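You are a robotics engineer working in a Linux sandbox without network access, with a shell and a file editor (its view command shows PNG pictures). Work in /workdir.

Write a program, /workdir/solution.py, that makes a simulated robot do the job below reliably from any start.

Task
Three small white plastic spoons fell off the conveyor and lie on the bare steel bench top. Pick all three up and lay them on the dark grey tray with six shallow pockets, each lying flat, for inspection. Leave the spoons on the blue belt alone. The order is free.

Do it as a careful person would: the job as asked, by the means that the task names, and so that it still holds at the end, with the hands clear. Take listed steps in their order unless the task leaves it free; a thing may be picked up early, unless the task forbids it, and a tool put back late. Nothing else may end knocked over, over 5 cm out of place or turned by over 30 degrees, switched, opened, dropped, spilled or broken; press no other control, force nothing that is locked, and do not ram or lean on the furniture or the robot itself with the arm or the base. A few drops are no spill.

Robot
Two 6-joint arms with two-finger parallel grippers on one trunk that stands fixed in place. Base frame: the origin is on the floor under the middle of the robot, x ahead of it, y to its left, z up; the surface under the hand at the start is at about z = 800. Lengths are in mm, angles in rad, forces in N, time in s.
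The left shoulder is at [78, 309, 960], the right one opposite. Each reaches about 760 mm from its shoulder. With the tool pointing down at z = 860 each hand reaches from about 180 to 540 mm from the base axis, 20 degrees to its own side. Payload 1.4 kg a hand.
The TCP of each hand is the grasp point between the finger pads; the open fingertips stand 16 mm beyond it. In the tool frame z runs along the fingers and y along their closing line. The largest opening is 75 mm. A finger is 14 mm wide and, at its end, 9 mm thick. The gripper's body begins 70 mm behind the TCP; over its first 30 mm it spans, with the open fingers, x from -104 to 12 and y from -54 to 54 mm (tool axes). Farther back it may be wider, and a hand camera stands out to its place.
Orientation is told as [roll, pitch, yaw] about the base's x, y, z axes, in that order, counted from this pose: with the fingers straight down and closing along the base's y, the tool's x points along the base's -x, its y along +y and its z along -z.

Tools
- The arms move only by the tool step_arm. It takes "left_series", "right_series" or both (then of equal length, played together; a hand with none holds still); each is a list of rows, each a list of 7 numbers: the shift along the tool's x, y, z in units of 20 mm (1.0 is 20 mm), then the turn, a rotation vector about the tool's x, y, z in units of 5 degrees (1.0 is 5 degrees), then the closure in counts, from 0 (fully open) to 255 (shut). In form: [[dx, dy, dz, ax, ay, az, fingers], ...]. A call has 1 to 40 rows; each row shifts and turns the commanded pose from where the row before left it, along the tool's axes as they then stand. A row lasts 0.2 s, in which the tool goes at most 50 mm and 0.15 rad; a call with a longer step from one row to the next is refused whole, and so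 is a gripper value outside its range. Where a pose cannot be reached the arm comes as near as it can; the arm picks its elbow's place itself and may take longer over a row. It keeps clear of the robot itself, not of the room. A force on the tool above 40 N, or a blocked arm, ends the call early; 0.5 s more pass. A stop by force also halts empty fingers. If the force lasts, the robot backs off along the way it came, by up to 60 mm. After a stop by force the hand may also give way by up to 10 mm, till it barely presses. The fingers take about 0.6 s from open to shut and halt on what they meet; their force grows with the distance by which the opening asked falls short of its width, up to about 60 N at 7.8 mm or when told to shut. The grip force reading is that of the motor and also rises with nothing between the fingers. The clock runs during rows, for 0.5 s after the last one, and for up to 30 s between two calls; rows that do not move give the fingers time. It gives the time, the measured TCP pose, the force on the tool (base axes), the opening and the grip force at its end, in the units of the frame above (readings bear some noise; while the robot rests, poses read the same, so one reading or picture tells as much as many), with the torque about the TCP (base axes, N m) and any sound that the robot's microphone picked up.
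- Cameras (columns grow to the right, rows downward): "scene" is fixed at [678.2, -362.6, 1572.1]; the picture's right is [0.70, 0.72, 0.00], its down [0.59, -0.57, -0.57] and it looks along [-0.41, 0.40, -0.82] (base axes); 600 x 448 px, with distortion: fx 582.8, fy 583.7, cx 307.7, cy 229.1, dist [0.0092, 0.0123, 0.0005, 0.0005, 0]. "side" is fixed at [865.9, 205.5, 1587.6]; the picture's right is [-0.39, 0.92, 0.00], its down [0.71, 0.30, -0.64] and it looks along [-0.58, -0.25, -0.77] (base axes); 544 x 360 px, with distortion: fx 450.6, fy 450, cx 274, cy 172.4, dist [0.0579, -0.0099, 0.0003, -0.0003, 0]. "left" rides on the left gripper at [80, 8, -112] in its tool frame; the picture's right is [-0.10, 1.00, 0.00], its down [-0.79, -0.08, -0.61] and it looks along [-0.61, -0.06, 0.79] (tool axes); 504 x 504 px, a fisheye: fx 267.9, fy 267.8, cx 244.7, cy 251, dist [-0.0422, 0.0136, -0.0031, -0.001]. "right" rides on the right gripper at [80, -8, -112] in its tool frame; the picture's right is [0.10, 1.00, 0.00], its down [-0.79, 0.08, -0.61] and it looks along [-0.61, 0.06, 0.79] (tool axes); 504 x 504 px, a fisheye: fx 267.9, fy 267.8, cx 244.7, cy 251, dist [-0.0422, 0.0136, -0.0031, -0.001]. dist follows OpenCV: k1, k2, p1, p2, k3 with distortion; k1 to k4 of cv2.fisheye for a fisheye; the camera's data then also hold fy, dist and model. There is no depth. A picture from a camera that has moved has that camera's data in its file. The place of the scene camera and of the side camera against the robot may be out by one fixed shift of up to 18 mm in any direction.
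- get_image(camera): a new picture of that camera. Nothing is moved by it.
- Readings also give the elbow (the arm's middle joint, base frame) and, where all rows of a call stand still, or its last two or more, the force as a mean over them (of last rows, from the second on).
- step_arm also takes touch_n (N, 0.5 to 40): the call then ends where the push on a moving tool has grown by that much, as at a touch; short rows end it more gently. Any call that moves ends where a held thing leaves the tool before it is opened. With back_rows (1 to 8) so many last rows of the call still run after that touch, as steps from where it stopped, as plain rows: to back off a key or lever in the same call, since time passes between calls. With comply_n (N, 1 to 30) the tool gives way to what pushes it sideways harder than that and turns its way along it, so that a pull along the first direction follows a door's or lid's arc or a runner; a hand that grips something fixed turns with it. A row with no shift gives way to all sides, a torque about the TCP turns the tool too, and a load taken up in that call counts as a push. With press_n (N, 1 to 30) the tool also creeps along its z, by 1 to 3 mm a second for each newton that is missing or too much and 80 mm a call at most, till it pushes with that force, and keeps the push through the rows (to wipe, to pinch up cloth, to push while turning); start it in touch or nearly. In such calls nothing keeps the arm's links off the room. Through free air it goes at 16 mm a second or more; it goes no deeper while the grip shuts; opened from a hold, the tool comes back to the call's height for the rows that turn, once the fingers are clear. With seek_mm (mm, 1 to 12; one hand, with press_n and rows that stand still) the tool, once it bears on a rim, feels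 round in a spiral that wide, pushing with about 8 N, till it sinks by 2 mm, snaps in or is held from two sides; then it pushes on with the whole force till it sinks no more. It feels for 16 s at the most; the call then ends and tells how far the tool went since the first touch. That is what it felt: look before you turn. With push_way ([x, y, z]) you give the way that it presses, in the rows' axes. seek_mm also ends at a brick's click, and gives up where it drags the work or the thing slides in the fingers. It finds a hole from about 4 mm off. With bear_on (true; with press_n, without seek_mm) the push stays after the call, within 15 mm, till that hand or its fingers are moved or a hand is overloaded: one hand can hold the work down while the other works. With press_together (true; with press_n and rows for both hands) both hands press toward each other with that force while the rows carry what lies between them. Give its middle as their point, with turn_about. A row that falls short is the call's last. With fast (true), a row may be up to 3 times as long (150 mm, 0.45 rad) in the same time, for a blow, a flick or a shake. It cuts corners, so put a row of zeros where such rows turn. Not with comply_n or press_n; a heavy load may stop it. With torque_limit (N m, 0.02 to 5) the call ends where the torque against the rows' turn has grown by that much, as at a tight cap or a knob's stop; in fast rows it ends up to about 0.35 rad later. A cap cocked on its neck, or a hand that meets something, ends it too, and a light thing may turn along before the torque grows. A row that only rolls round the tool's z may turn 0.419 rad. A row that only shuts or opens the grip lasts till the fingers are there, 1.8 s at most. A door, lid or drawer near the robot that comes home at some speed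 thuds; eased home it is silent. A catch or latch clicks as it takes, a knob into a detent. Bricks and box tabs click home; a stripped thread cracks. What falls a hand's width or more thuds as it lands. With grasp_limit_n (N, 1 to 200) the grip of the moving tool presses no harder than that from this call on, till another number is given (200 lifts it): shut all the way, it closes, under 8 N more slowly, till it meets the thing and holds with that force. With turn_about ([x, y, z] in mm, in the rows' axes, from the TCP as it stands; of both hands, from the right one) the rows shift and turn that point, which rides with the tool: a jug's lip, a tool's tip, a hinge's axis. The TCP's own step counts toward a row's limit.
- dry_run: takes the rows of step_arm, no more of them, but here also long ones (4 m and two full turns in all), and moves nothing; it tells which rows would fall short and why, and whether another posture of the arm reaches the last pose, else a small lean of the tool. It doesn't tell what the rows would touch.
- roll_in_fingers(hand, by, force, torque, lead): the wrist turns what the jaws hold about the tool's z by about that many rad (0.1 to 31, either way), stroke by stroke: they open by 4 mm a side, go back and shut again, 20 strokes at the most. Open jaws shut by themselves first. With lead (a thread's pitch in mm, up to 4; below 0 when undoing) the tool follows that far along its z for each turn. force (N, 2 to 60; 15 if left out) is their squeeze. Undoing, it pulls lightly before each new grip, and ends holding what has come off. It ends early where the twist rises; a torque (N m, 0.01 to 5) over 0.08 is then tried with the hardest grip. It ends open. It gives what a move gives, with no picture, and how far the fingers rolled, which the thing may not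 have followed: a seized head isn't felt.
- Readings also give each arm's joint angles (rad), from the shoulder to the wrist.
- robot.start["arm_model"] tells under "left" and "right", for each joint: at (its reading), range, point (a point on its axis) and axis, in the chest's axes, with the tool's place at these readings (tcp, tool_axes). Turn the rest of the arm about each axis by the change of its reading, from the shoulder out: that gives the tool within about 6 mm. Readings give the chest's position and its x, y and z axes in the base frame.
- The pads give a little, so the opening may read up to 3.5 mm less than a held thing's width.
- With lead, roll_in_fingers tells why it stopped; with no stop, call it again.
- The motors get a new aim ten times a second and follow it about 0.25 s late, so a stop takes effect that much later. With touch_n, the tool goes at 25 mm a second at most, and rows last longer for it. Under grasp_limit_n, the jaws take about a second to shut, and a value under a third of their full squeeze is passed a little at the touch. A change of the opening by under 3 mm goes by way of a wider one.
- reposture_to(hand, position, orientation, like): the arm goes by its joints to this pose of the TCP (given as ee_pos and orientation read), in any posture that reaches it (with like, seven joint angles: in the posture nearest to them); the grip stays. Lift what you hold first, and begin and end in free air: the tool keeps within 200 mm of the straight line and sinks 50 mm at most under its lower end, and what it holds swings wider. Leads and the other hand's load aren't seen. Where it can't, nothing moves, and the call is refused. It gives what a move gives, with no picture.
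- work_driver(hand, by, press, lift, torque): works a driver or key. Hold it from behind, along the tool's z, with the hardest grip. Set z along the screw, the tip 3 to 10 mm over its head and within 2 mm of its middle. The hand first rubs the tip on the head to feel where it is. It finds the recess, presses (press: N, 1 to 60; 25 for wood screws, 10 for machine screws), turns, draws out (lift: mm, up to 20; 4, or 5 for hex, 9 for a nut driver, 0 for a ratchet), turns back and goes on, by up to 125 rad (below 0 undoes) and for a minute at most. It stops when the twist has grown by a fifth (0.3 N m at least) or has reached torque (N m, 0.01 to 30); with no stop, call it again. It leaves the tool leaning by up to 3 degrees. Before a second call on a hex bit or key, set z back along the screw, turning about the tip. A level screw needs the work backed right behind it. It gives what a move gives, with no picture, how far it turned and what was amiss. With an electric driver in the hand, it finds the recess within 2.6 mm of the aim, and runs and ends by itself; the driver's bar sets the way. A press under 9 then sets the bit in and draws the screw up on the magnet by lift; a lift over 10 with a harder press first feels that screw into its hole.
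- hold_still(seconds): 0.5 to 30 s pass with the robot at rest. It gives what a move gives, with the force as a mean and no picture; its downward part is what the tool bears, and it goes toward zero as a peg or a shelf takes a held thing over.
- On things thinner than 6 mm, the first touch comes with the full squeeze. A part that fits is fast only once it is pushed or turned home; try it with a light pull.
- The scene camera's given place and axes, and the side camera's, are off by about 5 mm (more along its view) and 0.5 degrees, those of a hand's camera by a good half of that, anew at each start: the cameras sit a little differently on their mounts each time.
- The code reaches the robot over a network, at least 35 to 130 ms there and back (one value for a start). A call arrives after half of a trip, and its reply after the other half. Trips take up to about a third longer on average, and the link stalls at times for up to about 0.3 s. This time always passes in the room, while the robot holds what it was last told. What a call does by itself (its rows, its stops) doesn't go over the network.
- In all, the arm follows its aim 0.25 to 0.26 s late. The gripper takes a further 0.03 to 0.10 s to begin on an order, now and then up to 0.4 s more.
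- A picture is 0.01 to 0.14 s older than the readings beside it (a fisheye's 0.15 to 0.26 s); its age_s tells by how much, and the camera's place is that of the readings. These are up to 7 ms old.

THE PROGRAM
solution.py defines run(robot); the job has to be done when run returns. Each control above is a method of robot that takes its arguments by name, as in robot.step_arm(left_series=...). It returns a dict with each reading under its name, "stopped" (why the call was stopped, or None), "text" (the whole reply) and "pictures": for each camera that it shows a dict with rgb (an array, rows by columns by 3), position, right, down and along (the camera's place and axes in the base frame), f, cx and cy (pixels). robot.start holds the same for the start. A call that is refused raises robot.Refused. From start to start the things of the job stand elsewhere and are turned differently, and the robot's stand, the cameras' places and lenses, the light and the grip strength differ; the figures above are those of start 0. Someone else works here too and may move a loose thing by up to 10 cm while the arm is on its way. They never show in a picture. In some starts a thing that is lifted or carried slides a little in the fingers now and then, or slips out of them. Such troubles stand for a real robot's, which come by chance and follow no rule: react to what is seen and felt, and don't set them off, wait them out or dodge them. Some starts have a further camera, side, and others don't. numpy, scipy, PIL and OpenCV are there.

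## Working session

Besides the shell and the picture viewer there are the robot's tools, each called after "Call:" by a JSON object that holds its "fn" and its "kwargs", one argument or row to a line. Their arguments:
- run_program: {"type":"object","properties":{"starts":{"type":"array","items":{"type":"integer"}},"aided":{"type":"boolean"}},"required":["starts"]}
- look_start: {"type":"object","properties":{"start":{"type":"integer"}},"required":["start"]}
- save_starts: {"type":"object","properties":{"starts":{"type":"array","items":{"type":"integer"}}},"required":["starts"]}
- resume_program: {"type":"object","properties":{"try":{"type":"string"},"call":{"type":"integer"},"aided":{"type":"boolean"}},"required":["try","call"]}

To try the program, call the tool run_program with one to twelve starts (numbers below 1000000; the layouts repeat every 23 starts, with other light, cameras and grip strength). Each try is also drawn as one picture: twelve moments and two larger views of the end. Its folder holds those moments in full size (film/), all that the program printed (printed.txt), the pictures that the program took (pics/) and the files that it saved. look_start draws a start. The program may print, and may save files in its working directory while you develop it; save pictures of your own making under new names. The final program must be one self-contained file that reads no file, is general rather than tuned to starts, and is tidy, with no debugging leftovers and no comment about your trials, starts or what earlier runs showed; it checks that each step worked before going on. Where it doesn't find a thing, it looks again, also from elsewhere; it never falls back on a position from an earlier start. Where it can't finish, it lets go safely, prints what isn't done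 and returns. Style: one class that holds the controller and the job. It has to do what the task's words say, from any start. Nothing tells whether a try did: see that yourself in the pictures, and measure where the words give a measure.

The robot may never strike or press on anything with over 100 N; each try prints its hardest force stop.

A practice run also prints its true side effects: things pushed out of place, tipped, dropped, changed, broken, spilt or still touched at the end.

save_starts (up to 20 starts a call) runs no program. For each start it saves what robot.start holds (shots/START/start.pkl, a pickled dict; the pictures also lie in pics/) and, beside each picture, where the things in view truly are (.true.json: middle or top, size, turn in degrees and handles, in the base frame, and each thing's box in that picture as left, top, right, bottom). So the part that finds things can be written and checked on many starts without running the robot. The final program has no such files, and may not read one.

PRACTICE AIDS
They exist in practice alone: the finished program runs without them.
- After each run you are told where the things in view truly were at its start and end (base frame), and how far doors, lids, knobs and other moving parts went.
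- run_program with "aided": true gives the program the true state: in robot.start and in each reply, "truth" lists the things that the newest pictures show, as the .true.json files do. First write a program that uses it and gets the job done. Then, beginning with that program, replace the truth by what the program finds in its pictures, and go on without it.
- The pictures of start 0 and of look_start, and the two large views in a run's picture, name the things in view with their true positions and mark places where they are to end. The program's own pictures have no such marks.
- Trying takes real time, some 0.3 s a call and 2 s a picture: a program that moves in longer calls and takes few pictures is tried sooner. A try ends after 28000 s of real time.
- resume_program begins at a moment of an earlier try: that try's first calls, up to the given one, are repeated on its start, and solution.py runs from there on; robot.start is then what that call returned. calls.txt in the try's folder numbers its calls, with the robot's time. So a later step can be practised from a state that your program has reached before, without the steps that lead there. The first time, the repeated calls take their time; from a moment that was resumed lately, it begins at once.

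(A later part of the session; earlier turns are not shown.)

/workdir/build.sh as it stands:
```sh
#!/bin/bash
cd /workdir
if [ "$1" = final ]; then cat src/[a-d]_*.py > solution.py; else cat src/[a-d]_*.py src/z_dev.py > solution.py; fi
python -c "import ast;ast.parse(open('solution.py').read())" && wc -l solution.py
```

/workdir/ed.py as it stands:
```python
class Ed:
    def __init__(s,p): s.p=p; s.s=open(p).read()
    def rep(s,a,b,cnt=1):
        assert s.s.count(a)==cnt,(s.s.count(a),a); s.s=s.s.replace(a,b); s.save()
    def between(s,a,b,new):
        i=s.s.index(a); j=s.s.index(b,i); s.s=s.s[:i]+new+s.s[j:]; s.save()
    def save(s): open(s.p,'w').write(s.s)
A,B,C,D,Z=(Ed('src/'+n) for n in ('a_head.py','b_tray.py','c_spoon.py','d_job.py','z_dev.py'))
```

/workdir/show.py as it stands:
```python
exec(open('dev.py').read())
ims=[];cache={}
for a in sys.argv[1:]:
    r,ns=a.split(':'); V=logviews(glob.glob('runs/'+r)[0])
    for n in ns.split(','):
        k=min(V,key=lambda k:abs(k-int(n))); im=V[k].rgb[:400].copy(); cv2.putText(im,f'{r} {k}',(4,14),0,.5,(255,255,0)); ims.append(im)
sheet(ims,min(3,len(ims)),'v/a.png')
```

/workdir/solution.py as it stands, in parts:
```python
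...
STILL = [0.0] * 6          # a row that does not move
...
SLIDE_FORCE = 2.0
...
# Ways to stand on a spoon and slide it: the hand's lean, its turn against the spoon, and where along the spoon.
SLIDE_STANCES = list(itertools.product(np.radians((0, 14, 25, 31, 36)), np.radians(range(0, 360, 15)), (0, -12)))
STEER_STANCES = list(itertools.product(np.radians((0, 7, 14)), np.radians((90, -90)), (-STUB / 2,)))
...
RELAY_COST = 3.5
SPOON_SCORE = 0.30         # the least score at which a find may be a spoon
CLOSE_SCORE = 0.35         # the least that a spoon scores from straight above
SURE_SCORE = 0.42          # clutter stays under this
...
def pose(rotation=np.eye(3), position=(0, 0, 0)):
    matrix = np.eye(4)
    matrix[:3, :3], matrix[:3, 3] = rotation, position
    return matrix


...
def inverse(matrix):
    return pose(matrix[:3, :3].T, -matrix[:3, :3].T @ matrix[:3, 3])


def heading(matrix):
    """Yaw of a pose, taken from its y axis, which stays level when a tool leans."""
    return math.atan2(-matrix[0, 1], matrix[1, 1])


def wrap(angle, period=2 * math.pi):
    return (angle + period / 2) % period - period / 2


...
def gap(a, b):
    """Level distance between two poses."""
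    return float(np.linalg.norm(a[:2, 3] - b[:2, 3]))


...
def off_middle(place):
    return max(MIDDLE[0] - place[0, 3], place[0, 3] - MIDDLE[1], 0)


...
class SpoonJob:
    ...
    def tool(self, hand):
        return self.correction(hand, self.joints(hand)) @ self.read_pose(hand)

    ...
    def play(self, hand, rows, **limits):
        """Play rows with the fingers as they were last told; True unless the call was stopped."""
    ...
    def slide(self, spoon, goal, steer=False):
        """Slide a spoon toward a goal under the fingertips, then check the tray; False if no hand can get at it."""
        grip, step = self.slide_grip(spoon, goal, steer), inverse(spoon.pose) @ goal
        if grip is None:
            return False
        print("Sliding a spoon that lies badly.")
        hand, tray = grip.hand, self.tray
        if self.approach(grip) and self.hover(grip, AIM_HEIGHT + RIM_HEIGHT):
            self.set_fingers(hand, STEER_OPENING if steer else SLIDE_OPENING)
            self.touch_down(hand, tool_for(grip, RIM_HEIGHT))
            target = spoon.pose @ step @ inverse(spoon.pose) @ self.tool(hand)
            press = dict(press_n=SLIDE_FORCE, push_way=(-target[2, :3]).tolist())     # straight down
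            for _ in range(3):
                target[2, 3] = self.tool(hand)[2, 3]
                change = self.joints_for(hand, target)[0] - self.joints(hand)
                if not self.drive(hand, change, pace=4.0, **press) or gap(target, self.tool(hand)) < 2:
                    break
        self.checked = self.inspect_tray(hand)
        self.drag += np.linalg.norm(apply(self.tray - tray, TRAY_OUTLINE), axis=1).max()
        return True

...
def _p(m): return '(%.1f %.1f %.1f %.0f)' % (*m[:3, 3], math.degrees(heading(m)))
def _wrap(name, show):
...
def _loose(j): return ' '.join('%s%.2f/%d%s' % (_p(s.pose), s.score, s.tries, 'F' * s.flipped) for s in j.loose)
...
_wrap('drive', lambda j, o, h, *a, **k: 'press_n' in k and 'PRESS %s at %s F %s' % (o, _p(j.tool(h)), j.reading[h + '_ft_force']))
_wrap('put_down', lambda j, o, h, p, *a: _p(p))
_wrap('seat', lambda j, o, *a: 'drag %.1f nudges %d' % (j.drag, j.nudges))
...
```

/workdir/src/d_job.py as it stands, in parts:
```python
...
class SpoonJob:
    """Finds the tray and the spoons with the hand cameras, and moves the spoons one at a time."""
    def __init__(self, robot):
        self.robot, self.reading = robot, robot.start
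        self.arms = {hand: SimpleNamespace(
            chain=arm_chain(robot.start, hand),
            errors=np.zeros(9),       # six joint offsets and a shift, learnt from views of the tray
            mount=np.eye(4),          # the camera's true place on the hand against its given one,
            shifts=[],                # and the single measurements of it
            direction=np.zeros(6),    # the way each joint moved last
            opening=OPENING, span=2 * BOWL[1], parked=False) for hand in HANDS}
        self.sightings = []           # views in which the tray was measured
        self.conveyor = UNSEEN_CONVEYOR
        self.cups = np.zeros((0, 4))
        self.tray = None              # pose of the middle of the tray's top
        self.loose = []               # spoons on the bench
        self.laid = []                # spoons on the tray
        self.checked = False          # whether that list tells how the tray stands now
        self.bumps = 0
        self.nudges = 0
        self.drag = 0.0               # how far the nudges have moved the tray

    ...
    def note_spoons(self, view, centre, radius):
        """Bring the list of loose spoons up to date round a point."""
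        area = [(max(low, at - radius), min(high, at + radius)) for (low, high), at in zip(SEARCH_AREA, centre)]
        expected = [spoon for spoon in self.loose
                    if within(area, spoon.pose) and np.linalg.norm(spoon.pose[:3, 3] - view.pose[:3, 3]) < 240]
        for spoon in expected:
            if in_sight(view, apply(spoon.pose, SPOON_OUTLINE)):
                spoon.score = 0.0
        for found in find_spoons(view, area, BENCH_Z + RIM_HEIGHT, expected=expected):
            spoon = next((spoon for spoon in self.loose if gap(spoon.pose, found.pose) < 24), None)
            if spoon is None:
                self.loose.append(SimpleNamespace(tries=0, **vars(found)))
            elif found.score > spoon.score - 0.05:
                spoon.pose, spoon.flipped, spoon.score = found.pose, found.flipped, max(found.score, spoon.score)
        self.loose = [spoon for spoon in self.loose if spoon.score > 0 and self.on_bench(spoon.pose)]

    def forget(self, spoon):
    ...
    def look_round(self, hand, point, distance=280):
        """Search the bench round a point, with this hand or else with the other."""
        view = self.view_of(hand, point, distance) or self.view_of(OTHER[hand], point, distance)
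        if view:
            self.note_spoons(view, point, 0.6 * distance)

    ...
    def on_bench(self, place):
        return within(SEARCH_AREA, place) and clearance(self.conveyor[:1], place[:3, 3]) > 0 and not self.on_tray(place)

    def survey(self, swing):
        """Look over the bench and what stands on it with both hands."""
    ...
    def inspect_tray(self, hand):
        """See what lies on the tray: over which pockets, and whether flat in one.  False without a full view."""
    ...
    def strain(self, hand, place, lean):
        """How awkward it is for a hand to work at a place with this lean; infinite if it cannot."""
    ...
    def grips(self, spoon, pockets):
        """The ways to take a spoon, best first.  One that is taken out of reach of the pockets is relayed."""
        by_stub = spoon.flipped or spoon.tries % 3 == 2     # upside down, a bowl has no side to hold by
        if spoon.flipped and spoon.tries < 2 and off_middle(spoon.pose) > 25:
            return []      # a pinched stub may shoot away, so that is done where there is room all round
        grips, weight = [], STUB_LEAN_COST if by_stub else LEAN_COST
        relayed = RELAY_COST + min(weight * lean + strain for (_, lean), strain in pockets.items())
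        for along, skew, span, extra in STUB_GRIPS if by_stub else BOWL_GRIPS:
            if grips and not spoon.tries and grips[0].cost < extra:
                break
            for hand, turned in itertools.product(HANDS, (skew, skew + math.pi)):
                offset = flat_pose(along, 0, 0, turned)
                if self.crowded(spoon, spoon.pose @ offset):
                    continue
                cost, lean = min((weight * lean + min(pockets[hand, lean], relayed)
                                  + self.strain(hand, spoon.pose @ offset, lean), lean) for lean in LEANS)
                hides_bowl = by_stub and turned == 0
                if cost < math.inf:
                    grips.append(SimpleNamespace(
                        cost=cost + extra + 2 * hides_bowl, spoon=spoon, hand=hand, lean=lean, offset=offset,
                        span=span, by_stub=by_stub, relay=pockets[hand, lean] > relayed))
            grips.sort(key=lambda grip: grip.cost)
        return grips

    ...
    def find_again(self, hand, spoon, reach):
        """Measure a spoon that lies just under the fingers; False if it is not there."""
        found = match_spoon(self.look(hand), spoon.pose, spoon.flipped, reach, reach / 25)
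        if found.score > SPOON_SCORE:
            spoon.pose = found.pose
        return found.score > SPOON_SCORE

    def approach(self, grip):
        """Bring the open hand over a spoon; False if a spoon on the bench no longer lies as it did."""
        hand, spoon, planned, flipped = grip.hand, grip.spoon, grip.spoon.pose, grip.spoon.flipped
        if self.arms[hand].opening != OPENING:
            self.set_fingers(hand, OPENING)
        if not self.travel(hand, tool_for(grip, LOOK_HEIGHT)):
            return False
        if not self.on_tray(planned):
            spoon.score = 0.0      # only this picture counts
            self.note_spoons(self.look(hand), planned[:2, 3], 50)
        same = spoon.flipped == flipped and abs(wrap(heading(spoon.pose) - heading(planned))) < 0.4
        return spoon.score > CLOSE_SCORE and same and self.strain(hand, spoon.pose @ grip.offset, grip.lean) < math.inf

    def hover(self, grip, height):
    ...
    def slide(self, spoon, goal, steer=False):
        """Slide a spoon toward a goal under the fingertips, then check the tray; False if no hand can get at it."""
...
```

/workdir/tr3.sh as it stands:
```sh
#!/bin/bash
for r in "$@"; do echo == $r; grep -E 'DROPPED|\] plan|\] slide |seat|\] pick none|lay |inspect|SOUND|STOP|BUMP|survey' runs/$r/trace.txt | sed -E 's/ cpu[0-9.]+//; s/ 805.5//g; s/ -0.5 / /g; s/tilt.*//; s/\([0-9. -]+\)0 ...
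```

```bash
cd /workdir; python - <<'E'
from ed import *
A.rep('''SPOON_SCORE = 0.30         # the least score at which a find may be a spoon
''','''TRACK_SCORE = 0.25         # bare steel scores less than this; a known spoon, seen aslant in glare, scores more
SPOON_SCORE = 0.30         # the least score at which a new find may be a spoon
''')
A.rep('np.radians((0, 14, 25, 31, 36))','np.radians((0, 14, 25, 31, 36, 42))')
D.rep('''        if found.score > SPOON_SCORE:
            spoon.pose = found.pose
        return found.score > SPOON_SCORE
''','''        if found.score > TRACK_SCORE:
            spoon.pose = found.pose
        return found.score > TRACK_SCORE
''')
D.rep('''        same = spoon.flipped == flipped and abs(wrap(heading(spoon.pose) - heading(planned))) < 0.4
        return spoon.score > CLOSE_SCORE and same and self.strain(hand, spoon.pose @ grip.offset, grip.lean) < math.inf
''','''        seen = spoon.score > CLOSE_SCORE - 0.1 * grip.lean
        same = spoon.flipped == flipped and abs(wrap(heading(spoon.pose) - heading(planned))) < 0.4
        return seen and same and self.strain(hand, spoon.pose @ grip.offset, grip.lean) < math.inf
''')
D.rep('''        if spoon.flipped and spoon.tries < 2 and off_middle(spoon.pose) > 25:''','''        if by_stub and spoon.tries < 3 and off_middle(spoon.pose) > 25:''')
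D.rep('''                self.loose.append(SimpleNamespace(tries=0, **vars(found)))
''','''                tries = max((lost.tries for lost in self.lost if gap(lost.pose, found.pose) < 10), default=0)
                self.loose.append(SimpleNamespace(tries=tries, **vars(found)))
''')
D.rep('''        self.loose = [spoon for spoon in self.loose if spoon.score > 0 and self.on_bench(spoon.pose)]
''','''        self.lost += [spoon for spoon in self.loose if spoon.score == 0]
        self.loose = [spoon for spoon in self.loose if spoon.score > 0 and self.on_bench(spoon.pose)]
''')
D.rep('''        self.laid = []                # spoons on the tray
''','''        self.lost = []                # those that a close look has missed
        self.laid = []                # spoons on the tray
''')
E
cat > harness_far.py <<'E'


# ======== practice harness: push the farthest spoon away first, then do the job
_work0 = SpoonJob.work
def _work(j):
    j.survey(0.0); j.checked = j.inspect_tray('right')
    b = j.arms['left'].chain.points[0]
    for k in range(3):
        c = [s for s in j.loose if s.score > 0.45 and s.pose[1, 3] > 80]
        if not c: break
        spoon = max(c, key=lambda s: s.pose[0, 3])
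        if math.dist(spoon.pose[:2, 3], b[:2]) > 626: break
        y = min(spoon.pose[1, 3], 170); x = b[0] + math.sqrt(636 ** 2 - (y - b[1]) ** 2)
        goal = spoon.pose.copy(); goal[:2, 3] = x, y
        if k == 0 and math.dist(spoon.pose[:2, 3], b[:2]) < 520: goal[0, 3] -= 60
        start = spoon.pose
        j.slide(spoon, goal); j.look_round('left', (start + goal)[:2, 3] / 2, 225)
        print('DROPPED', _loose(j))
    _work0(j)
SpoonJob.work = _work
E
./build.sh && cat harness_far.py >> solution.py; grep -n "tries" src/d_job.py
```

```text
1404 solution.py
276:                tries = max((lost.tries for lost in self.lost if gap(lost.pose, found.pose) < 10), default=0)
277:                self.loose.append(SimpleNamespace(tries=tries, **vars(found)))
393:        by_stub = spoon.flipped or spoon.tries % 3 == 2     # upside down, a bowl has no side to hold by
394:        if by_stub and spoon.tries < 3 and off_middle(spoon.pose) > 25:
399:            if grips and not spoon.tries and grips[0].cost < extra:
419:        choices = [grips[grips[0].spoon.tries // 2 % len(grips)] for grips in options if grips]
420:        return max(choices, key=lambda grip: min(grip.cost, 2.5) - 3 * grip.spoon.tries, default=None)
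484:        spoon.tries += 1
605:        spoon.tries += 1
615:                spoon.tries = 0
641:            ranked = sorted(self.loose, key=lambda spoon: 0.03 * spoon.tries - spoon.score)
643:                      if spoon.score > SURE_SCORE - 0.02 * (surveys - 1) and spoon.tries < 3 + 2 * surveys]
644:            clue = max((spoon for spoon in self.loose if not spoon.tries), key=lambda spoon: spoon.score, default=None)
656:                clue.tries += 1
```

Call:
{"fn": "run_program", "kwargs": {
  "starts": [319,20,0,16,227],
  "aided": true
}}

```text
start 319: the program ran to its end; ended at 442 s after 260 calls; force stops 0; side effects: none; picture: runs/043_start319/film.png
truly, at the start (base frame, mm): plastic spoon middle [573.0, 139.0, 803.0], turned -156.0 degrees; sample tray middle [386.0, 27.0, 805.0], turned 179.0 degrees; plastic spoon middle [486.0, -189.0, 803.0], turned -20.0 degrees; plastic spoon middle [364.0, -284.0, 803.0], turned 148.0 degrees; tare key middle [562.0, 439.0, 836.0], slid to -0.0 (shut 0.0, open 2.0); sample cup middle [575.0, 332.0, 828.0], turned -90.0 degrees; bench scale middle [630.0, 482.0, 821.0], turned -90.0 degrees; batch card middle [580.0, 657.0, 801.0], turned -86.0 degrees; catch tray middle [654.0, -171.0, 825.0], turned -90.0 degrees; measuring wheel middle [715.0, -6.0, 932.0], turned to -0.0 degrees (shut 0.0, open 360.0); tub lid middle [700.0, 337.0, 856.0], turned -90.0 degrees
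truly, at the end (base frame, mm): plastic spoon middle [424.0, 65.0, 808.0], turned -180.0 degrees; sample tray middle [386.0, 27.0, 805.0], turned 179.0 degrees; plastic spoon middle [420.0, -12.0, 808.0], turned 0.0 degrees; plastic spoon middle [347.0, -10.0, 808.0], turned 179.0 degrees; tare key middle [562.0, 439.0, 836.0], slid to -0.0 (shut 0.0, open 2.0); sample cup middle [575.0, 332.0, 828.0], turned -90.0 degrees; scrap cup middle [575.0, -485.0, 828.0], turned -90.0 degrees; start button middle [572.0, -605.0, 874.0], slid to -0.0 (shut 0.0, open 4.0); bench scale middle [630.0, 482.0, 821.0], turned -90.0 degrees
truly, parts that move: tare key slides from 0 (shut) to 2 (open) mm: -0 at the start, -0 to -0 on the way, -0 at the end; measuring wheel turns from 0 (shut) to 360 (open) degrees: -0 at the start, -0 to -0 on the way, -0 at the end; start button slides from 0 (shut) to 4 (open) mm: -0 at the start, -0 to -0 on the way, -0 at the end; encoder arm turns from 0 (shut) to 100 (open) degrees: -0 at the start, -0 to -0 on the way, -0 at the end; pressure knob turns from 0 (shut) to 180 (open) degrees: 180 at the start, 180 to 180 on the way, 180 at the end; speed dial turns from 0 (shut) to 120 (open) degrees: 0 at the start, 0 to 0 on the way, 0 at the end; stop button slides from 0 (shut) to 4 (open) mm: -0 at the start, -0 to -0 on the way, -0 at the end
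Done: all three spoons lie flat in pockets of the tray.

start 20: the program ran to its end; ended at 495 s after 306 calls; force stops 0; side effects: none; picture: runs/043_start20/film.png
truly, at the start (base frame, mm): plastic spoon middle [573.0, 139.0, 803.0], turned -156.0 degrees; sample tray middle [386.0, 27.0, 805.0], turned 179.0 degrees; plastic spoon middle [486.0, -189.0, 803.0], turned -20.0 degrees; plastic spoon middle [364.0, -284.0, 803.0], turned 148.0 degrees; tare key middle [562.0, 439.0, 836.0], slid to -0.0 (shut 0.0, open 2.0); sample cup middle [575.0, 332.0, 828.0], turned -90.0 degrees; bench scale middle [630.0, 482.0, 821.0], turned -90.0 degrees; catch tray middle [654.0, -171.0, 825.0], turned -90.0 degrees; batch card middle [580.0, 657.0, 801.0], turned -86.0 degrees
truly, at the end (base frame, mm): plastic spoon middle [425.0, 64.0, 808.0], turned 179.0 degrees; sample tray middle [386.0, 27.0, 805.0], turned 179.0 degrees; plastic spoon middle [421.0, -13.0, 808.0], turned -1.0 degrees; plastic spoon middle [347.0, -12.0, 808.0], turned 178.0 degrees; tare key middle [562.0, 439.0, 836.0], slid to -0.0 (shut 0.0, open 2.0); sample cup middle [575.0, 332.0, 828.0], turned -90.0 degrees; scrap cup middle [575.0, -485.0, 828.0], turned -90.0 degrees; start button middle [572.0, -605.0, 874.0], slid to -0.0 (shut 0.0, open 4.0); bench scale middle [630.0, 482.0, 821.0], turned -90.0 degrees
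truly, parts that move: tare key slides from 0 (shut) to 2 (open) mm: -0 at the start, -0 to -0 on the way, -0 at the end; start button slides from 0 (shut) to 4 (open) mm: -0 at the start, -0 to -0 on the way, -0 at the end; encoder arm turns from 0 (shut) to 100 (open) degrees: -0 at the start, -0 to -0 on the way, -0 at the end; measuring wheel turns from 0 (shut) to 360 (open) degrees: -0 at the start, -0 to -0 on the way, -0 at the end; speed dial turns from 0 (shut) to 120 (open) degrees: 0 at the start, 0 to 0 on the way, 0 at the end; stop button slides from 0 (shut) to 4 (open) mm: -0 at the start, -0 to -0 on the way, -0 at the end
Done: all three spoons lie flat in pockets of the tray.

start 0: the program ran to its end; ended at 236 s after 156 calls; force stops 0; side effects: none; picture: runs/043_start0/film.png
truly, at the start (base frame, mm): plastic spoon middle [538.0, 152.0, 803.0], turned -21.0 degrees; sample tray middle [432.0, -23.0, 805.0], turned -85.0 degrees; plastic spoon middle [382.0, -265.0, 803.0], turned 163.0 degrees; plastic spoon middle [392.0, -158.0, 803.0], turned 15.0 degrees; tare key middle [533.0, 407.0, 836.0], slid to -0.0 (shut 0.0, open 2.0); sample cup middle [546.0, 300.0, 828.0], turned -90.0 degrees; bench scale middle [601.0, 450.0, 821.0], turned -90.0 degrees; batch card middle [551.0, 625.0, 801.0], turned -86.0 degrees; catch tray middle [704.0, -171.0, 825.0], turned -90.0 degrees; tub lid middle [671.0, 305.0, 856.0], turned -90.0 degrees; scrap cup middle [625.0, -485.0, 828.0], turned -90.0 degrees; batch tub middle [671.0, 305.0, 829.0], turned -90.0 degrees
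truly, at the end (base frame, mm): plastic spoon middle [389.0, 8.0, 808.0], turned -87.0 degrees; sample tray middle [432.0, -23.0, 805.0], turned -85.0 degrees; plastic spoon middle [396.0, -60.0, 808.0], turned -92.0 degrees; plastic spoon middle [435.0, -58.0, 808.0], turned 97.0 degrees; tare key middle [533.0, 407.0, 836.0], slid to -0.0 (shut 0.0, open 2.0); sample cup middle [546.0, 300.0, 828.0], turned -90.0 degrees; bench scale middle [601.0, 450.0, 821.0], turned -90.0 degrees; scrap cup middle [625.0, -485.0, 828.0], turned -90.0 degrees
truly, parts that move: tare key slides from 0 (shut) to 2 (open) mm: -0 at the start, -0 to -0 on the way, -0 at the end; encoder arm turns from 0 (shut) to 100 (open) degrees: -0 at the start, -0 to -0 on the way, -0 at the end; measuring wheel turns from 0 (shut) to 360 (open) degrees: -0 at the start, -0 to -0 on the way, -0 at the end; start button slides from 0 (shut) to 4 (open) mm: -0 at the start, -0 to -0 on the way, -0 at the end
Done: all three spoons lie flat in pockets of the tray.

start 16: the program ran to its end; ended at 428 s after 243 calls; force stops 0; side effects: none; picture: runs/043_start16/film.png
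truly, at the start (base frame, mm): plastic spoon middle [527.0, 224.0, 803.0], turned 16.0 degrees; sample tray middle [503.0, -108.0, 805.0], turned 6.0 degrees; plastic spoon middle [431.0, -288.0, 803.0], turned -114.0 degrees; plastic spoon middle [338.0, -137.0, 803.0], turned 134.0 degrees; tare key middle [587.0, 407.0, 836.0], slid to -0.0 (shut 0.0, open 2.0); sample cup middle [600.0, 300.0, 828.0], turned -90.0 degrees; bench scale middle [655.0, 450.0, 821.0], turned -90.0 degrees; batch card middle [605.0, 625.0, 801.0], turned -86.0 degrees; scrap cup middle [625.0, -485.0, 828.0], turned -90.0 degrees; catch tray middle [704.0, -171.0, 825.0], turned -90.0 degrees
truly, at the end (base frame, mm): plastic spoon middle [463.0, -74.0, 808.0], turned -1.0 degrees; sample tray middle [503.0, -108.0, 805.0], turned 6.0 degrees; plastic spoon middle [468.0, -113.0, 808.0], turned -174.0 degrees; plastic spoon middle [473.0, -150.0, 808.0], turned -174.0 degrees; tare key middle [587.0, 407.0, 836.0], slid to -0.0 (shut 0.0, open 2.0); sample cup middle [600.0, 300.0, 828.0], turned -90.0 degrees; scrap cup middle [625.0, -485.0, 828.0], turned -90.0 degrees
truly, parts that move: tare key slides from 0 (shut) to 2 (open) mm: -0 at the start, -0 to -0 on the way, -0 at the end; encoder arm turns from 0 (shut) to 100 (open) degrees: -0 at the start, -0 to -0 on the way, -0 at the end; measuring wheel turns from 0 (shut) to 360 (open) degrees: -0 at the start, -0 to -0 on the way, -0 at the end; start button slides from 0 (shut) to 4 (open) mm: -0 at the start, -0 to -0 on the way, -0 at the end; pressure knob turns from 0 (shut) to 180 (open) degrees: 180 at the start, 180 to 180 on the way, 180 at the end; speed dial turns from 0 (shut) to 120 (open) degrees: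 0 at the start, 0 to 0 on the way, 0 at the end; stop button slides from 0 (shut) to 4 (open) mm: -0 at the start, -0 to -0 on the way, -0 at the end
Done: all three spoons lie flat in pockets of the tray.

start 227: the program ran to its end; ended at 366 s after 217 calls; force stops 0; side effects: none; picture: runs/043_start227/film.png
truly, at the start (base frame, mm): plastic spoon middle [573.0, 139.0, 803.0], turned -156.0 degrees; sample tray middle [386.0, 27.0, 805.0], turned 179.0 degrees; plastic spoon middle [486.0, -189.0, 803.0], turned -20.0 degrees; plastic spoon middle [364.0, -284.0, 803.0], turned 148.0 degrees; tare key middle [562.0, 439.0, 836.0], slid to -0.0 (shut 0.0, open 2.0); sample cup middle [575.0, 332.0, 828.0], turned -90.0 degrees; bench scale middle [630.0, 482.0, 821.0], turned -90.0 degrees; catch tray middle [654.0, -171.0, 825.0], turned -90.0 degrees; batch card middle [580.0, 657.0, 801.0], turned -86.0 degrees; measuring wheel middle [715.0, -6.0, 932.0], turned to -0.0 degrees (shut 0.0, open 360.0); scrap cup middle [575.0, -485.0, 828.0], turned -90.0 degrees
truly, at the end (base frame, mm): plastic spoon middle [422.0, 67.0, 808.0], turned 176.0 degrees; sample tray middle [386.0, 27.0, 805.0], turned 179.0 degrees; plastic spoon middle [423.0, -12.0, 808.0], turned -2.0 degrees; plastic spoon middle [348.0, -10.0, 808.0], turned 179.0 degrees; tare key middle [562.0, 439.0, 836.0], slid to -0.0 (shut 0.0, open 2.0); sample cup middle [575.0, 332.0, 828.0], turned -90.0 degrees; scrap cup middle [575.0, -485.0, 828.0], turned -90.0 degrees; start button middle [572.0, -605.0, 874.0], slid to -0.0 (shut 0.0, open 4.0); bench scale middle [630.0, 482.0, 821.0], turned -90.0 degrees
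truly, parts that move: tare key slides from 0 (shut) to 2 (open) mm: -0 at the start, -0 to -0 on the way, -0 at the end; measuring wheel turns from 0 (shut) to 360 (open) degrees: -0 at the start, -0 to -0 on the way, -0 at the end; start button slides from 0 (shut) to 4 (open) mm: -0 at the start, -0 to -0 on the way, -0 at the end; encoder arm turns from 0 (shut) to 100 (open) degrees: -0 at the start, -0 to -0 on the way, -0 at the end; speed dial turns from 0 (shut) to 120 (open) degrees: 0 at the start, 0 to 0 on the way, 0 at the end; stop button slides from 0 (shut) to 4 (open) mm: -0 at the start, -0 to -0 on the way, -0 at the end
Done: all three spoons lie flat in pockets of the tray.
```

```bash
cd /workdir; for r in 319 20 0 16 227; do echo == $r; grep -E 'DROPPED|\] plan|\] slide|\] pick none|STOP|BUMP|PRESS|FAILED' runs/043_start$r/trace.txt | sed -E 's/ cpu[0-9.]+//; s/ 805.5//g; s/\([0-9. -]+\)0.3[0-9]\/[0-9]F? ?//g; s/\.[0-9]([ )])/\1/g; s/ t[0-9]+\]/]/' | cut -c1-120; done
```

```text
== 319
[45-45] slide_grip left heading -23 lean 42 clear 47
[65-66] drive PRESS True at (670 125 822 -23) F [-8.8, 0.7, 3.0]
[66-67] drive PRESS True at (676 125 822 -22) F [-7.5, 1.9, 3.0]
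[45-73] slide True (577 123 -158) -> (671 125 -158)
DROPPED (340 -289 146)0.72/0 (474 -199 -22)0.79/0 (565 152 158)0.68/0
[79-79] slide_grip left heading -7 lean 42 clear 76
[96-97] drive PRESS True at (674 148 821 -10) F [-8.6, 1.7, 2.4]
[97-98] drive PRESS True at (678 150 821 -11) F [-8.0, -0.1, 4.0]
[79-105] slide True (570 153 155) -> (678 152 158)
DROPPED (340 -289 146)0.72/0 (474 -199 -22)0.79/0 (569 155 156)0.75/0
[109-109] slide_grip left heading -9 lean 42 clear 78
[127-128] drive PRESS True at (679 152 821 -10) F [-14.9, 2.5, 3.0]
[109-133] slide True (576 154 155) -> (679 155 156)
DROPPED (340 -289 146)0.72/0 (474 -199 -22)0.79/0 (572 153 158)0.59/0
[138-138] plan left (572 153 158) turned 180 lean 25 cost 1.38
[193-193] plan right (474 -199 -22) turned -0 lean 20 cost 1.17
[227-227] plan right (340 -289 146) turned 180 lean 0 cost 0.27
== 20
[45-45] slide_grip left heading -23 lean 42 clear 47
[65-66] drive PRESS True at (672 132 819 -19) F [-10.9, 1.2, 2.6]
[66-67] drive PRESS True at (672 132 819 -19) F [-3.7, 0.6, 1.4]
[67-68] drive PRESS True at (672 132 819 -19) F [-4.9, 0.5, 3.5]
[45-73] slide True (570 122 -154) -> (671 125 -158)
DROPPED (571 126 -152)0.70/0 (340 -288 146)0.67/0 (474 -199 -22)0.73/0
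[79-79] slide_grip left heading -17 lean 42 clear 48
[95-96] drive PRESS True at (665 126 819 -16) F [-10.7, 1.3, 3.7]
[96-97] drive PRESS True at (667 128 819 -16) F [-11.1, 2.9, 4.3]
[79-103] slide True (572 123 -151) -> (672 126 -152)
DROPPED (573 123 -142)0.73/0 (340 -288 146)0.67/0 (474 -199 -22)0.73/0
[109-109] slide_grip left heading -22 lean 42 clear 44
[125-126] drive PRESS True at (669 122 819 -25) F [-11.2, 2.7, 3.0]
[109-131] slide True (577 125 -145) -> (671 123 -142)
DROPPED (575 125 -136)0.73/0 (340 -288 146)0.67/0 (474 -199 -22)0.73/0
[136-136] plan left (575 125 -136) turned 160 lean 30 cost 4.00
[136-171] pick none
[176-176] plan left (599 136 -178) turned 180 lean 30 cost 1.90
[224-224] plan right (474 -199 -22) turned -0 lean 20 cost 1.17
[268-268] plan right (340 -288 146) turned 180 lean 0 cost 0.27
== 0
[45-45] plan right (389 -261 162) turned 180 lean 0 cost 0.32
[79-79] plan right (410 -153 14) turned -0 lean 0 cost 0.50
[119-119] plan left (557 151 -21) turned -0 lean 20 cost 1.29
== 16
[42-42] slide_grip left heading 1 lean 31 clear 156
[59-60] drive PRESS True at (612 171 822 0) F [-6.3, 2.1, 3.1]
[60-61] drive PRESS True at (612 169 822 1) F [-6.0, 3.1, 4.4]
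[61-62] drive PRESS True at (612 169 822 0) F [2.0, 1.3, 3.3]
[42-68] slide True (529 229 15) -> (622 170 16)
DROPPED (333 -135 134)0.75/0 (428 -294 -113)0.72/0 (604 172 21)0.61/0
[71-71] slide_grip left heading 6 lean 42 clear 100
[89-90] drive PRESS True at (678 164 816 4) F [-9.0, 1.1, 3.2]
[90-91] drive PRESS True at (678 164 816 4) F [-8.0, 1.2, 4.6]
[91-92] drive PRESS True at (681 169 816 5) F [-3.6, 0.0, 4.2]
[71-97] slide True (606 171 20) -> (682 170 21)
DROPPED (333 -135 134)0.75/0 (428 -294 -113)0.72/0 (611 168 19)0.70/0
[101-101] slide_grip left heading 4 lean 42 clear 98
[119-120] drive PRESS True at (671 162 816 3) F [-10.5, 2.4, 4.7]
[120-121] drive PRESS True at (674 163 816 3) F [-9.4, 0.7, 5.0]
[121-122] drive PRESS True at (679 171 816 4) F [-6.2, 1.1, 1.8]
[101-127] slide True (611 168 19) -> (682 168 19)
DROPPED (333 -135 134)0.75/0 (428 -294 -113)0.72/0 (627 162 14)0.66/0
[130-130] plan left (627 162 14) turned -20 lean 30 cost 5.30
[165-165] plan right (333 -135 134) turned 180 lean 0 cost 0.63
[165-170] pick none
[174-174] plan right (354 -74 149) turned 180 lean 0 cost 0.59
[210-210] plan right (428 -294 -113) turned 180 lean 7 cost 0.70
== 227
[46-46] slide_grip left heading -22 lean 42 clear 51
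[46-54] slide True (566 126 -157) -> (671 126 -157)
DROPPED (339 -288 145)0.63/0 (474 -200 -22)0.74/0 (562 68 -156)0.74/0
[60-60] plan right (474 -200 -22) turned -0 lean 20 cost 1.18
[94-94] plan right (339 -288 145) turned 180 lean 0 cost 0.28
[127-127] plan none
[132-132] slide_grip left heading -50 lean 36 clear 19
[152-153] drive PRESS True at (542 85 816 -53) F [3.3, -4.1, 4.2]
[153-154] drive PRESS True at (508 108 816 -52) F [7.2, -5.5, 3.6]
[154-155] drive PRESS True at (493 113 816 -52) F [9.3, -3.4, 3.0]
[132-160] slide True (562 67 -157) -> (496 106 -155)
[163-163] plan left (544 118 171) turned 180 lean 20 cost 1.29
```

```bash
cd /workdir; for r in 319 16 227; do echo == $r; awk '/slide_grip/,/\] slide /' runs/043_start$r/trace.txt | grep -E 'slide_grip|match|touch_down|note_spoons|set_fingers' | sed -E 's/ cpu[0-9.]+//; s/ 805.5//g; s/\([0-9. -]+\)0.3[0-9]\/[0-9]F? ?//g; s/ t[0-9]+\]/]/' | cut -c1-130; done; python show.py 043_start319:49,55,86 043_start16:80,110 043_start227:140
```

```text
== 319
[45-45] slide_grip left heading -23 lean 42 clear 47
[50-50] note_spoons (572.3 122.6 -158)0.50/0 (340.0 -289.5 146)0.72/0 (474.1 -199.9 -22)0.79/0 
     match 0.40 (576.5 121.5 -159) moved (-3.4 2.6 0.0 -2)
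     match 0.42 (577.2 123.3 -158) moved (-1.3 -1.5 0.0 2)
[57-59] set_fingers left 8.0 -> 10.1 f 0.2 at (568.9 125.0 836.3 -25)
[59-65] touch_down h 4.4 [-1.4  1.  -4.6] [ 1.7  6.6 -0.1] deg F [-4.0, 0.9, 1.1]
[79-79] slide_grip left heading -7 lean 42 clear 76
[79-80] set_fingers left 40.0 -> 40.7 f 0.0 at (583.3 133.6 910.5 -18)
[83-83] note_spoons (340.0 -289.5 146)0.72/0 (474.1 -199.9 -22)0.79/0 (567.8 152.2 157)0.45/0
     match 0.37 (570.6 153.1 155) moved (-2.3 -1.9 0.0 -2)
[87-89] set_fingers left 8.0 -> 6.9 f 0.1 at (559.4 152.8 835.5 -9)
[89-96] touch_down h 4.2 [-1.1 -1.1 -4.2] [3.6 6.9 0.6] deg F [-2.4, 0.2, 0.1]
[109-109] slide_grip left heading -9 lean 42 clear 78
[109-110] set_fingers left 40.0 -> 39.8 f 0.1 at (606.9 158.5 917.4 -15)
[114-114] note_spoons (340.0 -289.5 146)0.72/0 (474.1 -199.9 -22)0.79/0 (573.4 153.0 156)0.53/0
     match 0.37 (576.4 154.2 155) moved (-2.3 -2.4 0.0 -1)
[119-121] set_fingers left 8.0 -> 9.5 f 0.0 at (565.6 155.0 834.6 -9)
[121-127] touch_down h 4.3 [-0.9  0.3 -4.3] [2.1 6.5 0.2] deg F [-4.7, 0.2, 1.0]
== 16
[42-42] slide_grip left heading 1 lean 31 clear 156
[46-46] note_spoons (528.9 227.7 15)0.65/0 (333.0 -135.5 134)0.75/0 (428.0 -294.1 -113)0.72/0
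     match 0.67 (529.0 229.6 15) moved (0.5 1.7 0.0 -0)
[51-52] set_fingers left 8.0 -> 9.0 f 0.0 at (515.5 223.6 839.1 -0)
[52-59] touch_down h 0.2 [-1.3 -0.7 -0.4] [ 0.9  4.  -0. ] deg F [-2.9, -0.7, 0.3]
[71-71] slide_grip left heading 6 lean 42 clear 100
[71-72] set_fingers left 40.0 -> 40.1 f 0.1 at (557.8 200.2 922.4 -11)
[77-77] note_spoons (333.0 -135.5 134)0.75/0 (428.0 -294.1 -113)0.72/0 (608.2 171.4 20)0.64/0
     match 0.60 (606.5 171.4 20) moved (-1.6 0.6 0.0 0)
[82-83] set_fingers left 8.0 -> 7.7 f 0.3 at (600.4 170.6 835.8 4)
[83-89] touch_down h 0.8 [-1.4 -0.2 -1.2] [1.5 3.5 0.2] deg F [-3.1, 0.4, -0.4]
[101-101] slide_grip left heading 4 lean 42 clear 98
[101-102] set_fingers left 40.0 -> 39.6 f 0.0 at (609.0 177.6 916.0 -12)
[106-106] note_spoons (333.0 -135.5 134)0.75/0 (428.0 -294.1 -113)0.72/0 (611.2 166.3 19)0.70/0
     match 0.57 (611.3 168.4 19) moved (0.7 2.0 0.0 0)
[110-112] set_fingers left 8.0 -> 9.5 f 0.0 at (604.2 165.6 835.9 4)
[112-119] touch_down h 0.8 [-0.9  1.7 -0.7] [1.4 3.3 0.4] deg F [-4.3, 2.2, 1.1]
== 227
[46-46] slide_grip left heading -22 lean 42 clear 51
[50-50] note_spoons (339.9 -288.1 145)0.63/0 (474.6 -200.3 -22)0.74/0 (563.9 67.5 -155)0.58/0
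[132-132] slide_grip left heading -50 lean 36 clear 19
[135-135] note_spoons (562.8 69.0 -155)0.68/1
     match 0.58 (562.5 67.2 -157) moved (1.0 1.5 0.0 -2)
[139-141] set_fingers left 8.0 -> 13.0 f 0.0 at (557.2 72.3 834.2 -50)
[141-152] touch_down h -3.2 [ 3.6 -0.4  3.1] [ 1.   2.4 -0.1] deg F [-2.4, 1.4, 4.3]
```

View /workdir/v/a.png

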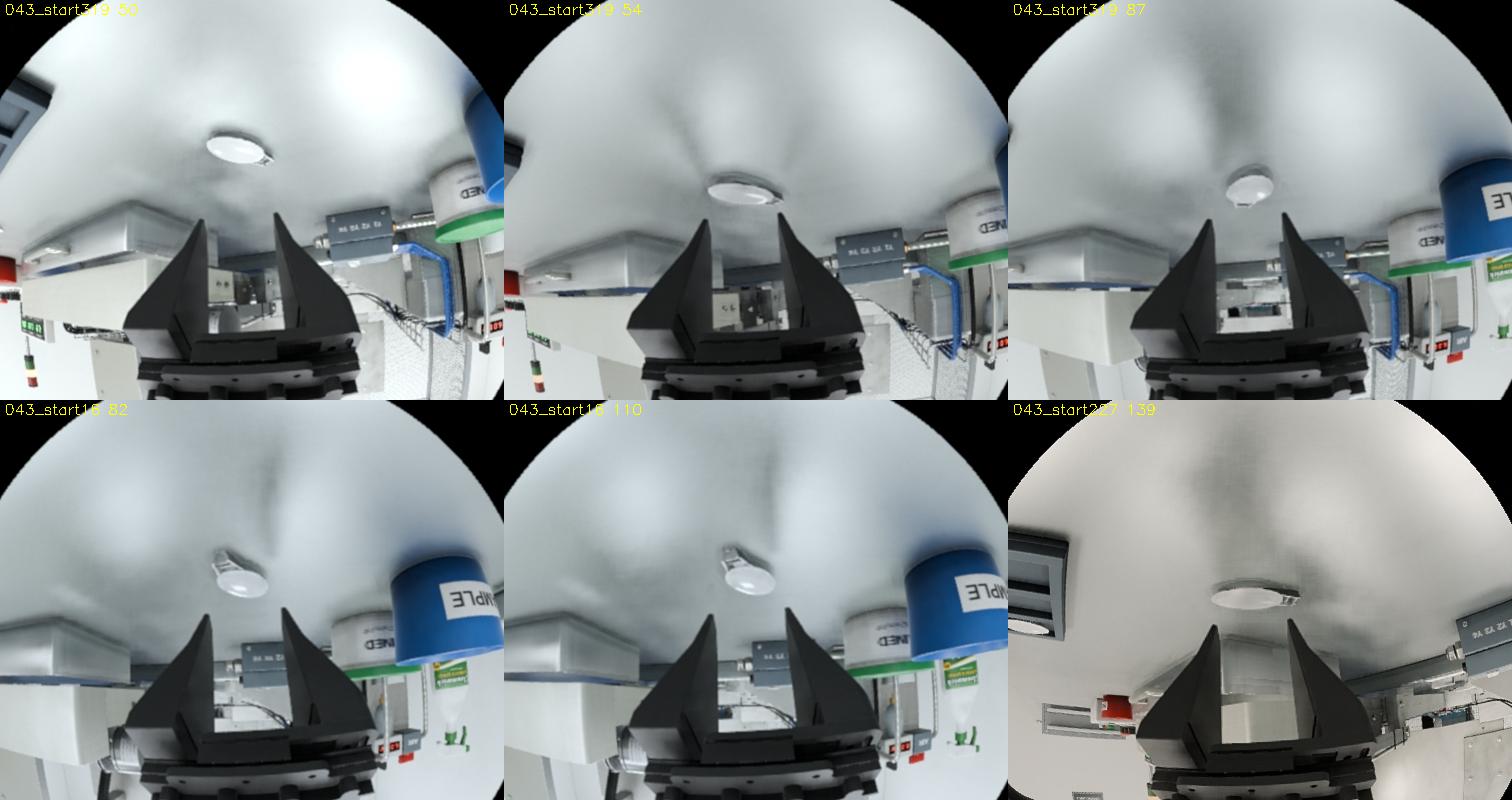

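```bash
cd /workdir; python - <<'E'
from ed import *
D.rep('''            target = spoon.pose @ step @ inverse(spoon.pose) @ self.tool(hand)
            press = dict(press_n=SLIDE_FORCE, push_way=(-target[2, :3]).tolist())     # straight down
''','''            press = dict(press_n=SLIDE_FORCE, push_way=(-self.tool(hand)[2, :3]).tolist())     # straight down
            self.play(hand, [STILL] * 6, **press)
            target = spoon.pose @ step @ inverse(spoon.pose) @ self.tool(hand)
''')
Z.rep('''_wrap('put_down',''','''_wrap('play', lambda j, o, h, rows, **k: 'press_n' in k and rows[0] == STILL and 'PRESS still %s at %s lean %.0f F %s' % (o, _p(j.tool(h)), math.degrees(math.acos(-j.tool(h)[2, 2])), j.reading[h + '_ft_force']))
_wrap('put_down',''')
E
./build.sh && cat harness_far.py >> solution.py
```

```text
1406 solution.py
```

Call:
{"fn": "run_program", "kwargs": {
  "starts": [319,20,16],
  "aided": true
}}

```text
start 319: the program ran to its end; ended at 460 s after 274 calls; force stops 0; side effects: none; picture: runs/044_start319/film.png
truly, at the start (base frame, mm): plastic spoon middle [573.0, 139.0, 803.0], turned -156.0 degrees; sample tray middle [386.0, 27.0, 805.0], turned 179.0 degrees; plastic spoon middle [486.0, -189.0, 803.0], turned -20.0 degrees; plastic spoon middle [364.0, -284.0, 803.0], turned 148.0 degrees; tare key middle [562.0, 439.0, 836.0], slid to -0.0 (shut 0.0, open 2.0); sample cup middle [575.0, 332.0, 828.0], turned -90.0 degrees; bench scale middle [630.0, 482.0, 821.0], turned -90.0 degrees; batch card middle [580.0, 657.0, 801.0], turned -86.0 degrees; catch tray middle [654.0, -171.0, 825.0], turned -90.0 degrees; measuring wheel middle [715.0, -6.0, 932.0], turned to -0.0 degrees (shut 0.0, open 360.0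); tub lid middle [700.0, 337.0, 856.0], turned -90.0 degrees
truly, at the end (base frame, mm): plastic spoon middle [425.0, 65.0, 808.0], turned -178.0 degrees; sample tray middle [386.0, 27.0, 805.0], turned 179.0 degrees; plastic spoon middle [422.0, -13.0, 808.0], turned 0.0 degrees; plastic spoon middle [349.0, -10.0, 808.0], turned 179.0 degrees; tare key middle [562.0, 439.0, 836.0], slid to -0.0 (shut 0.0, open 2.0); sample cup middle [575.0, 332.0, 828.0], turned -90.0 degrees; scrap cup middle [575.0, -485.0, 828.0], turned -90.0 degrees; start button middle [572.0, -605.0, 874.0], slid to -0.0 (shut 0.0, open 4.0); bench scale middle [630.0, 482.0, 821.0], turned -90.0 degrees
truly, parts that move: tare key slides from 0 (shut) to 2 (open) mm: -0 at the start, -0 to -0 on the way, -0 at the end; measuring wheel turns from 0 (shut) to 360 (open) degrees: -0 at the start, -0 to -0 on the way, -0 at the end; start button slides from 0 (shut) to 4 (open) mm: -0 at the start, -0 to -0 on the way, -0 at the end; encoder arm turns from 0 (shut) to 100 (open) degrees: -0 at the start, -0 to -0 on the way, -0 at the end; speed dial turns from 0 (shut) to 120 (open) degrees: 0 at the start, 0 to 0 on the way, 0 at the end; stop button slides from 0 (shut) to 4 (open) mm: -0 at the start, -0 to -0 on the way, -0 at the end
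Done: all three spoons lie flat in pockets of the tray.

start 20: the program ran to its end; ended at 598 s after 363 calls; force stops 0; side effects: none; picture: runs/044_start20/film.png
truly, at the start (base frame, mm): plastic spoon middle [573.0, 139.0, 803.0], turned -156.0 degrees; sample tray middle [386.0, 27.0, 805.0], turned 179.0 degrees; plastic spoon middle [486.0, -189.0, 803.0], turned -20.0 degrees; plastic spoon middle [364.0, -284.0, 803.0], turned 148.0 degrees; tare key middle [562.0, 439.0, 836.0], slid to -0.0 (shut 0.0, open 2.0); sample cup middle [575.0, 332.0, 828.0], turned -90.0 degrees; bench scale middle [630.0, 482.0, 821.0], turned -90.0 degrees; catch tray middle [654.0, -171.0, 825.0], turned -90.0 degrees; batch card middle [580.0, 657.0, 801.0], turned -86.0 degrees
truly, at the end (base frame, mm): plastic spoon middle [423.0, 67.0, 808.0], turned 179.0 degrees; sample tray middle [386.0, 27.0, 805.0], turned 179.0 degrees; plastic spoon middle [421.0, -13.0, 808.0], turned 0.0 degrees; plastic spoon middle [350.0, -10.0, 808.0], turned 179.0 degrees; tare key middle [562.0, 439.0, 836.0], slid to -0.0 (shut 0.0, open 2.0); sample cup middle [575.0, 332.0, 828.0], turned -90.0 degrees; scrap cup middle [575.0, -485.0, 828.0], turned -90.0 degrees; start button middle [572.0, -605.0, 874.0], slid to -0.0 (shut 0.0, open 4.0); bench scale middle [630.0, 482.0, 821.0], turned -90.0 degrees
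truly, parts that move: tare key slides from 0 (shut) to 2 (open) mm: -0 at the start, -0 to -0 on the way, -0 at the end; start button slides from 0 (shut) to 4 (open) mm: -0 at the start, -0 to -0 on the way, -0 at the end; encoder arm turns from 0 (shut) to 100 (open) degrees: -0 at the start, -0 to -0 on the way, -0 at the end; measuring wheel turns from 0 (shut) to 360 (open) degrees: -0 at the start, -0 to -0 on the way, -0 at the end; stop button slides from 0 (shut) to 4 (open) mm: -0 at the start, -0 to -0 on the way, -0 at the end; speed dial turns from 0 (shut) to 120 (open) degrees: 0 at the start, 0 to 0 on the way, 0 at the end
Done: all three spoons lie flat in pockets of the tray.

start 16: the program ran to its end; ended at 409 s after 232 calls; force stops 1, the hardest at 40 N; side effects: none; picture: runs/044_start16/film.png
truly, at the start (base frame, mm): plastic spoon middle [527.0, 224.0, 803.0], turned 16.0 degrees; sample tray middle [503.0, -108.0, 805.0], turned 6.0 degrees; plastic spoon middle [431.0, -288.0, 803.0], turned -114.0 degrees; plastic spoon middle [338.0, -137.0, 803.0], turned 134.0 degrees; tare key middle [587.0, 407.0, 836.0], slid to -0.0 (shut 0.0, open 2.0); sample cup middle [600.0, 300.0, 828.0], turned -90.0 degrees; bench scale middle [655.0, 450.0, 821.0], turned -90.0 degrees; batch card middle [605.0, 625.0, 801.0], turned -86.0 degrees; scrap cup middle [625.0, -485.0, 828.0], turned -90.0 degrees; catch tray middle [704.0, -171.0, 825.0], turned -90.0 degrees
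truly, at the end (base frame, mm): plastic spoon middle [466.0, -74.0, 808.0], turned 7.0 degrees; sample tray middle [503.0, -108.0, 805.0], turned 6.0 degrees; plastic spoon middle [468.0, -111.0, 808.0], turned -174.0 degrees; plastic spoon middle [473.0, -150.0, 808.0], turned -174.0 degrees; tare key middle [587.0, 407.0, 836.0], slid to -0.0 (shut 0.0, open 2.0); sample cup middle [600.0, 300.0, 828.0], turned -90.0 degrees; scrap cup middle [625.0, -485.0, 828.0], turned -90.0 degrees
truly, parts that move: tare key slides from 0 (shut) to 2 (open) mm: -0 at the start, -0 to -0 on the way, -0 at the end; encoder arm turns from 0 (shut) to 100 (open) degrees: -0 at the start, -0 to -0 on the way, -0 at the end; measuring wheel turns from 0 (shut) to 360 (open) degrees: -0 at the start, -0 to -0 on the way, -0 at the end; start button slides from 0 (shut) to 4 (open) mm: -0 at the start, -0 to -0 on the way, -0 at the end; speed dial turns from 0 (shut) to 120 (open) degrees: 0 at the start, 0 to 0 on the way, 0 at the end; stop button slides from 0 (shut) to 4 (open) mm: -0 at the start, -0 to -0 on the way, -0 at the end
Done: all three spoons lie flat in pockets of the tray.
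```

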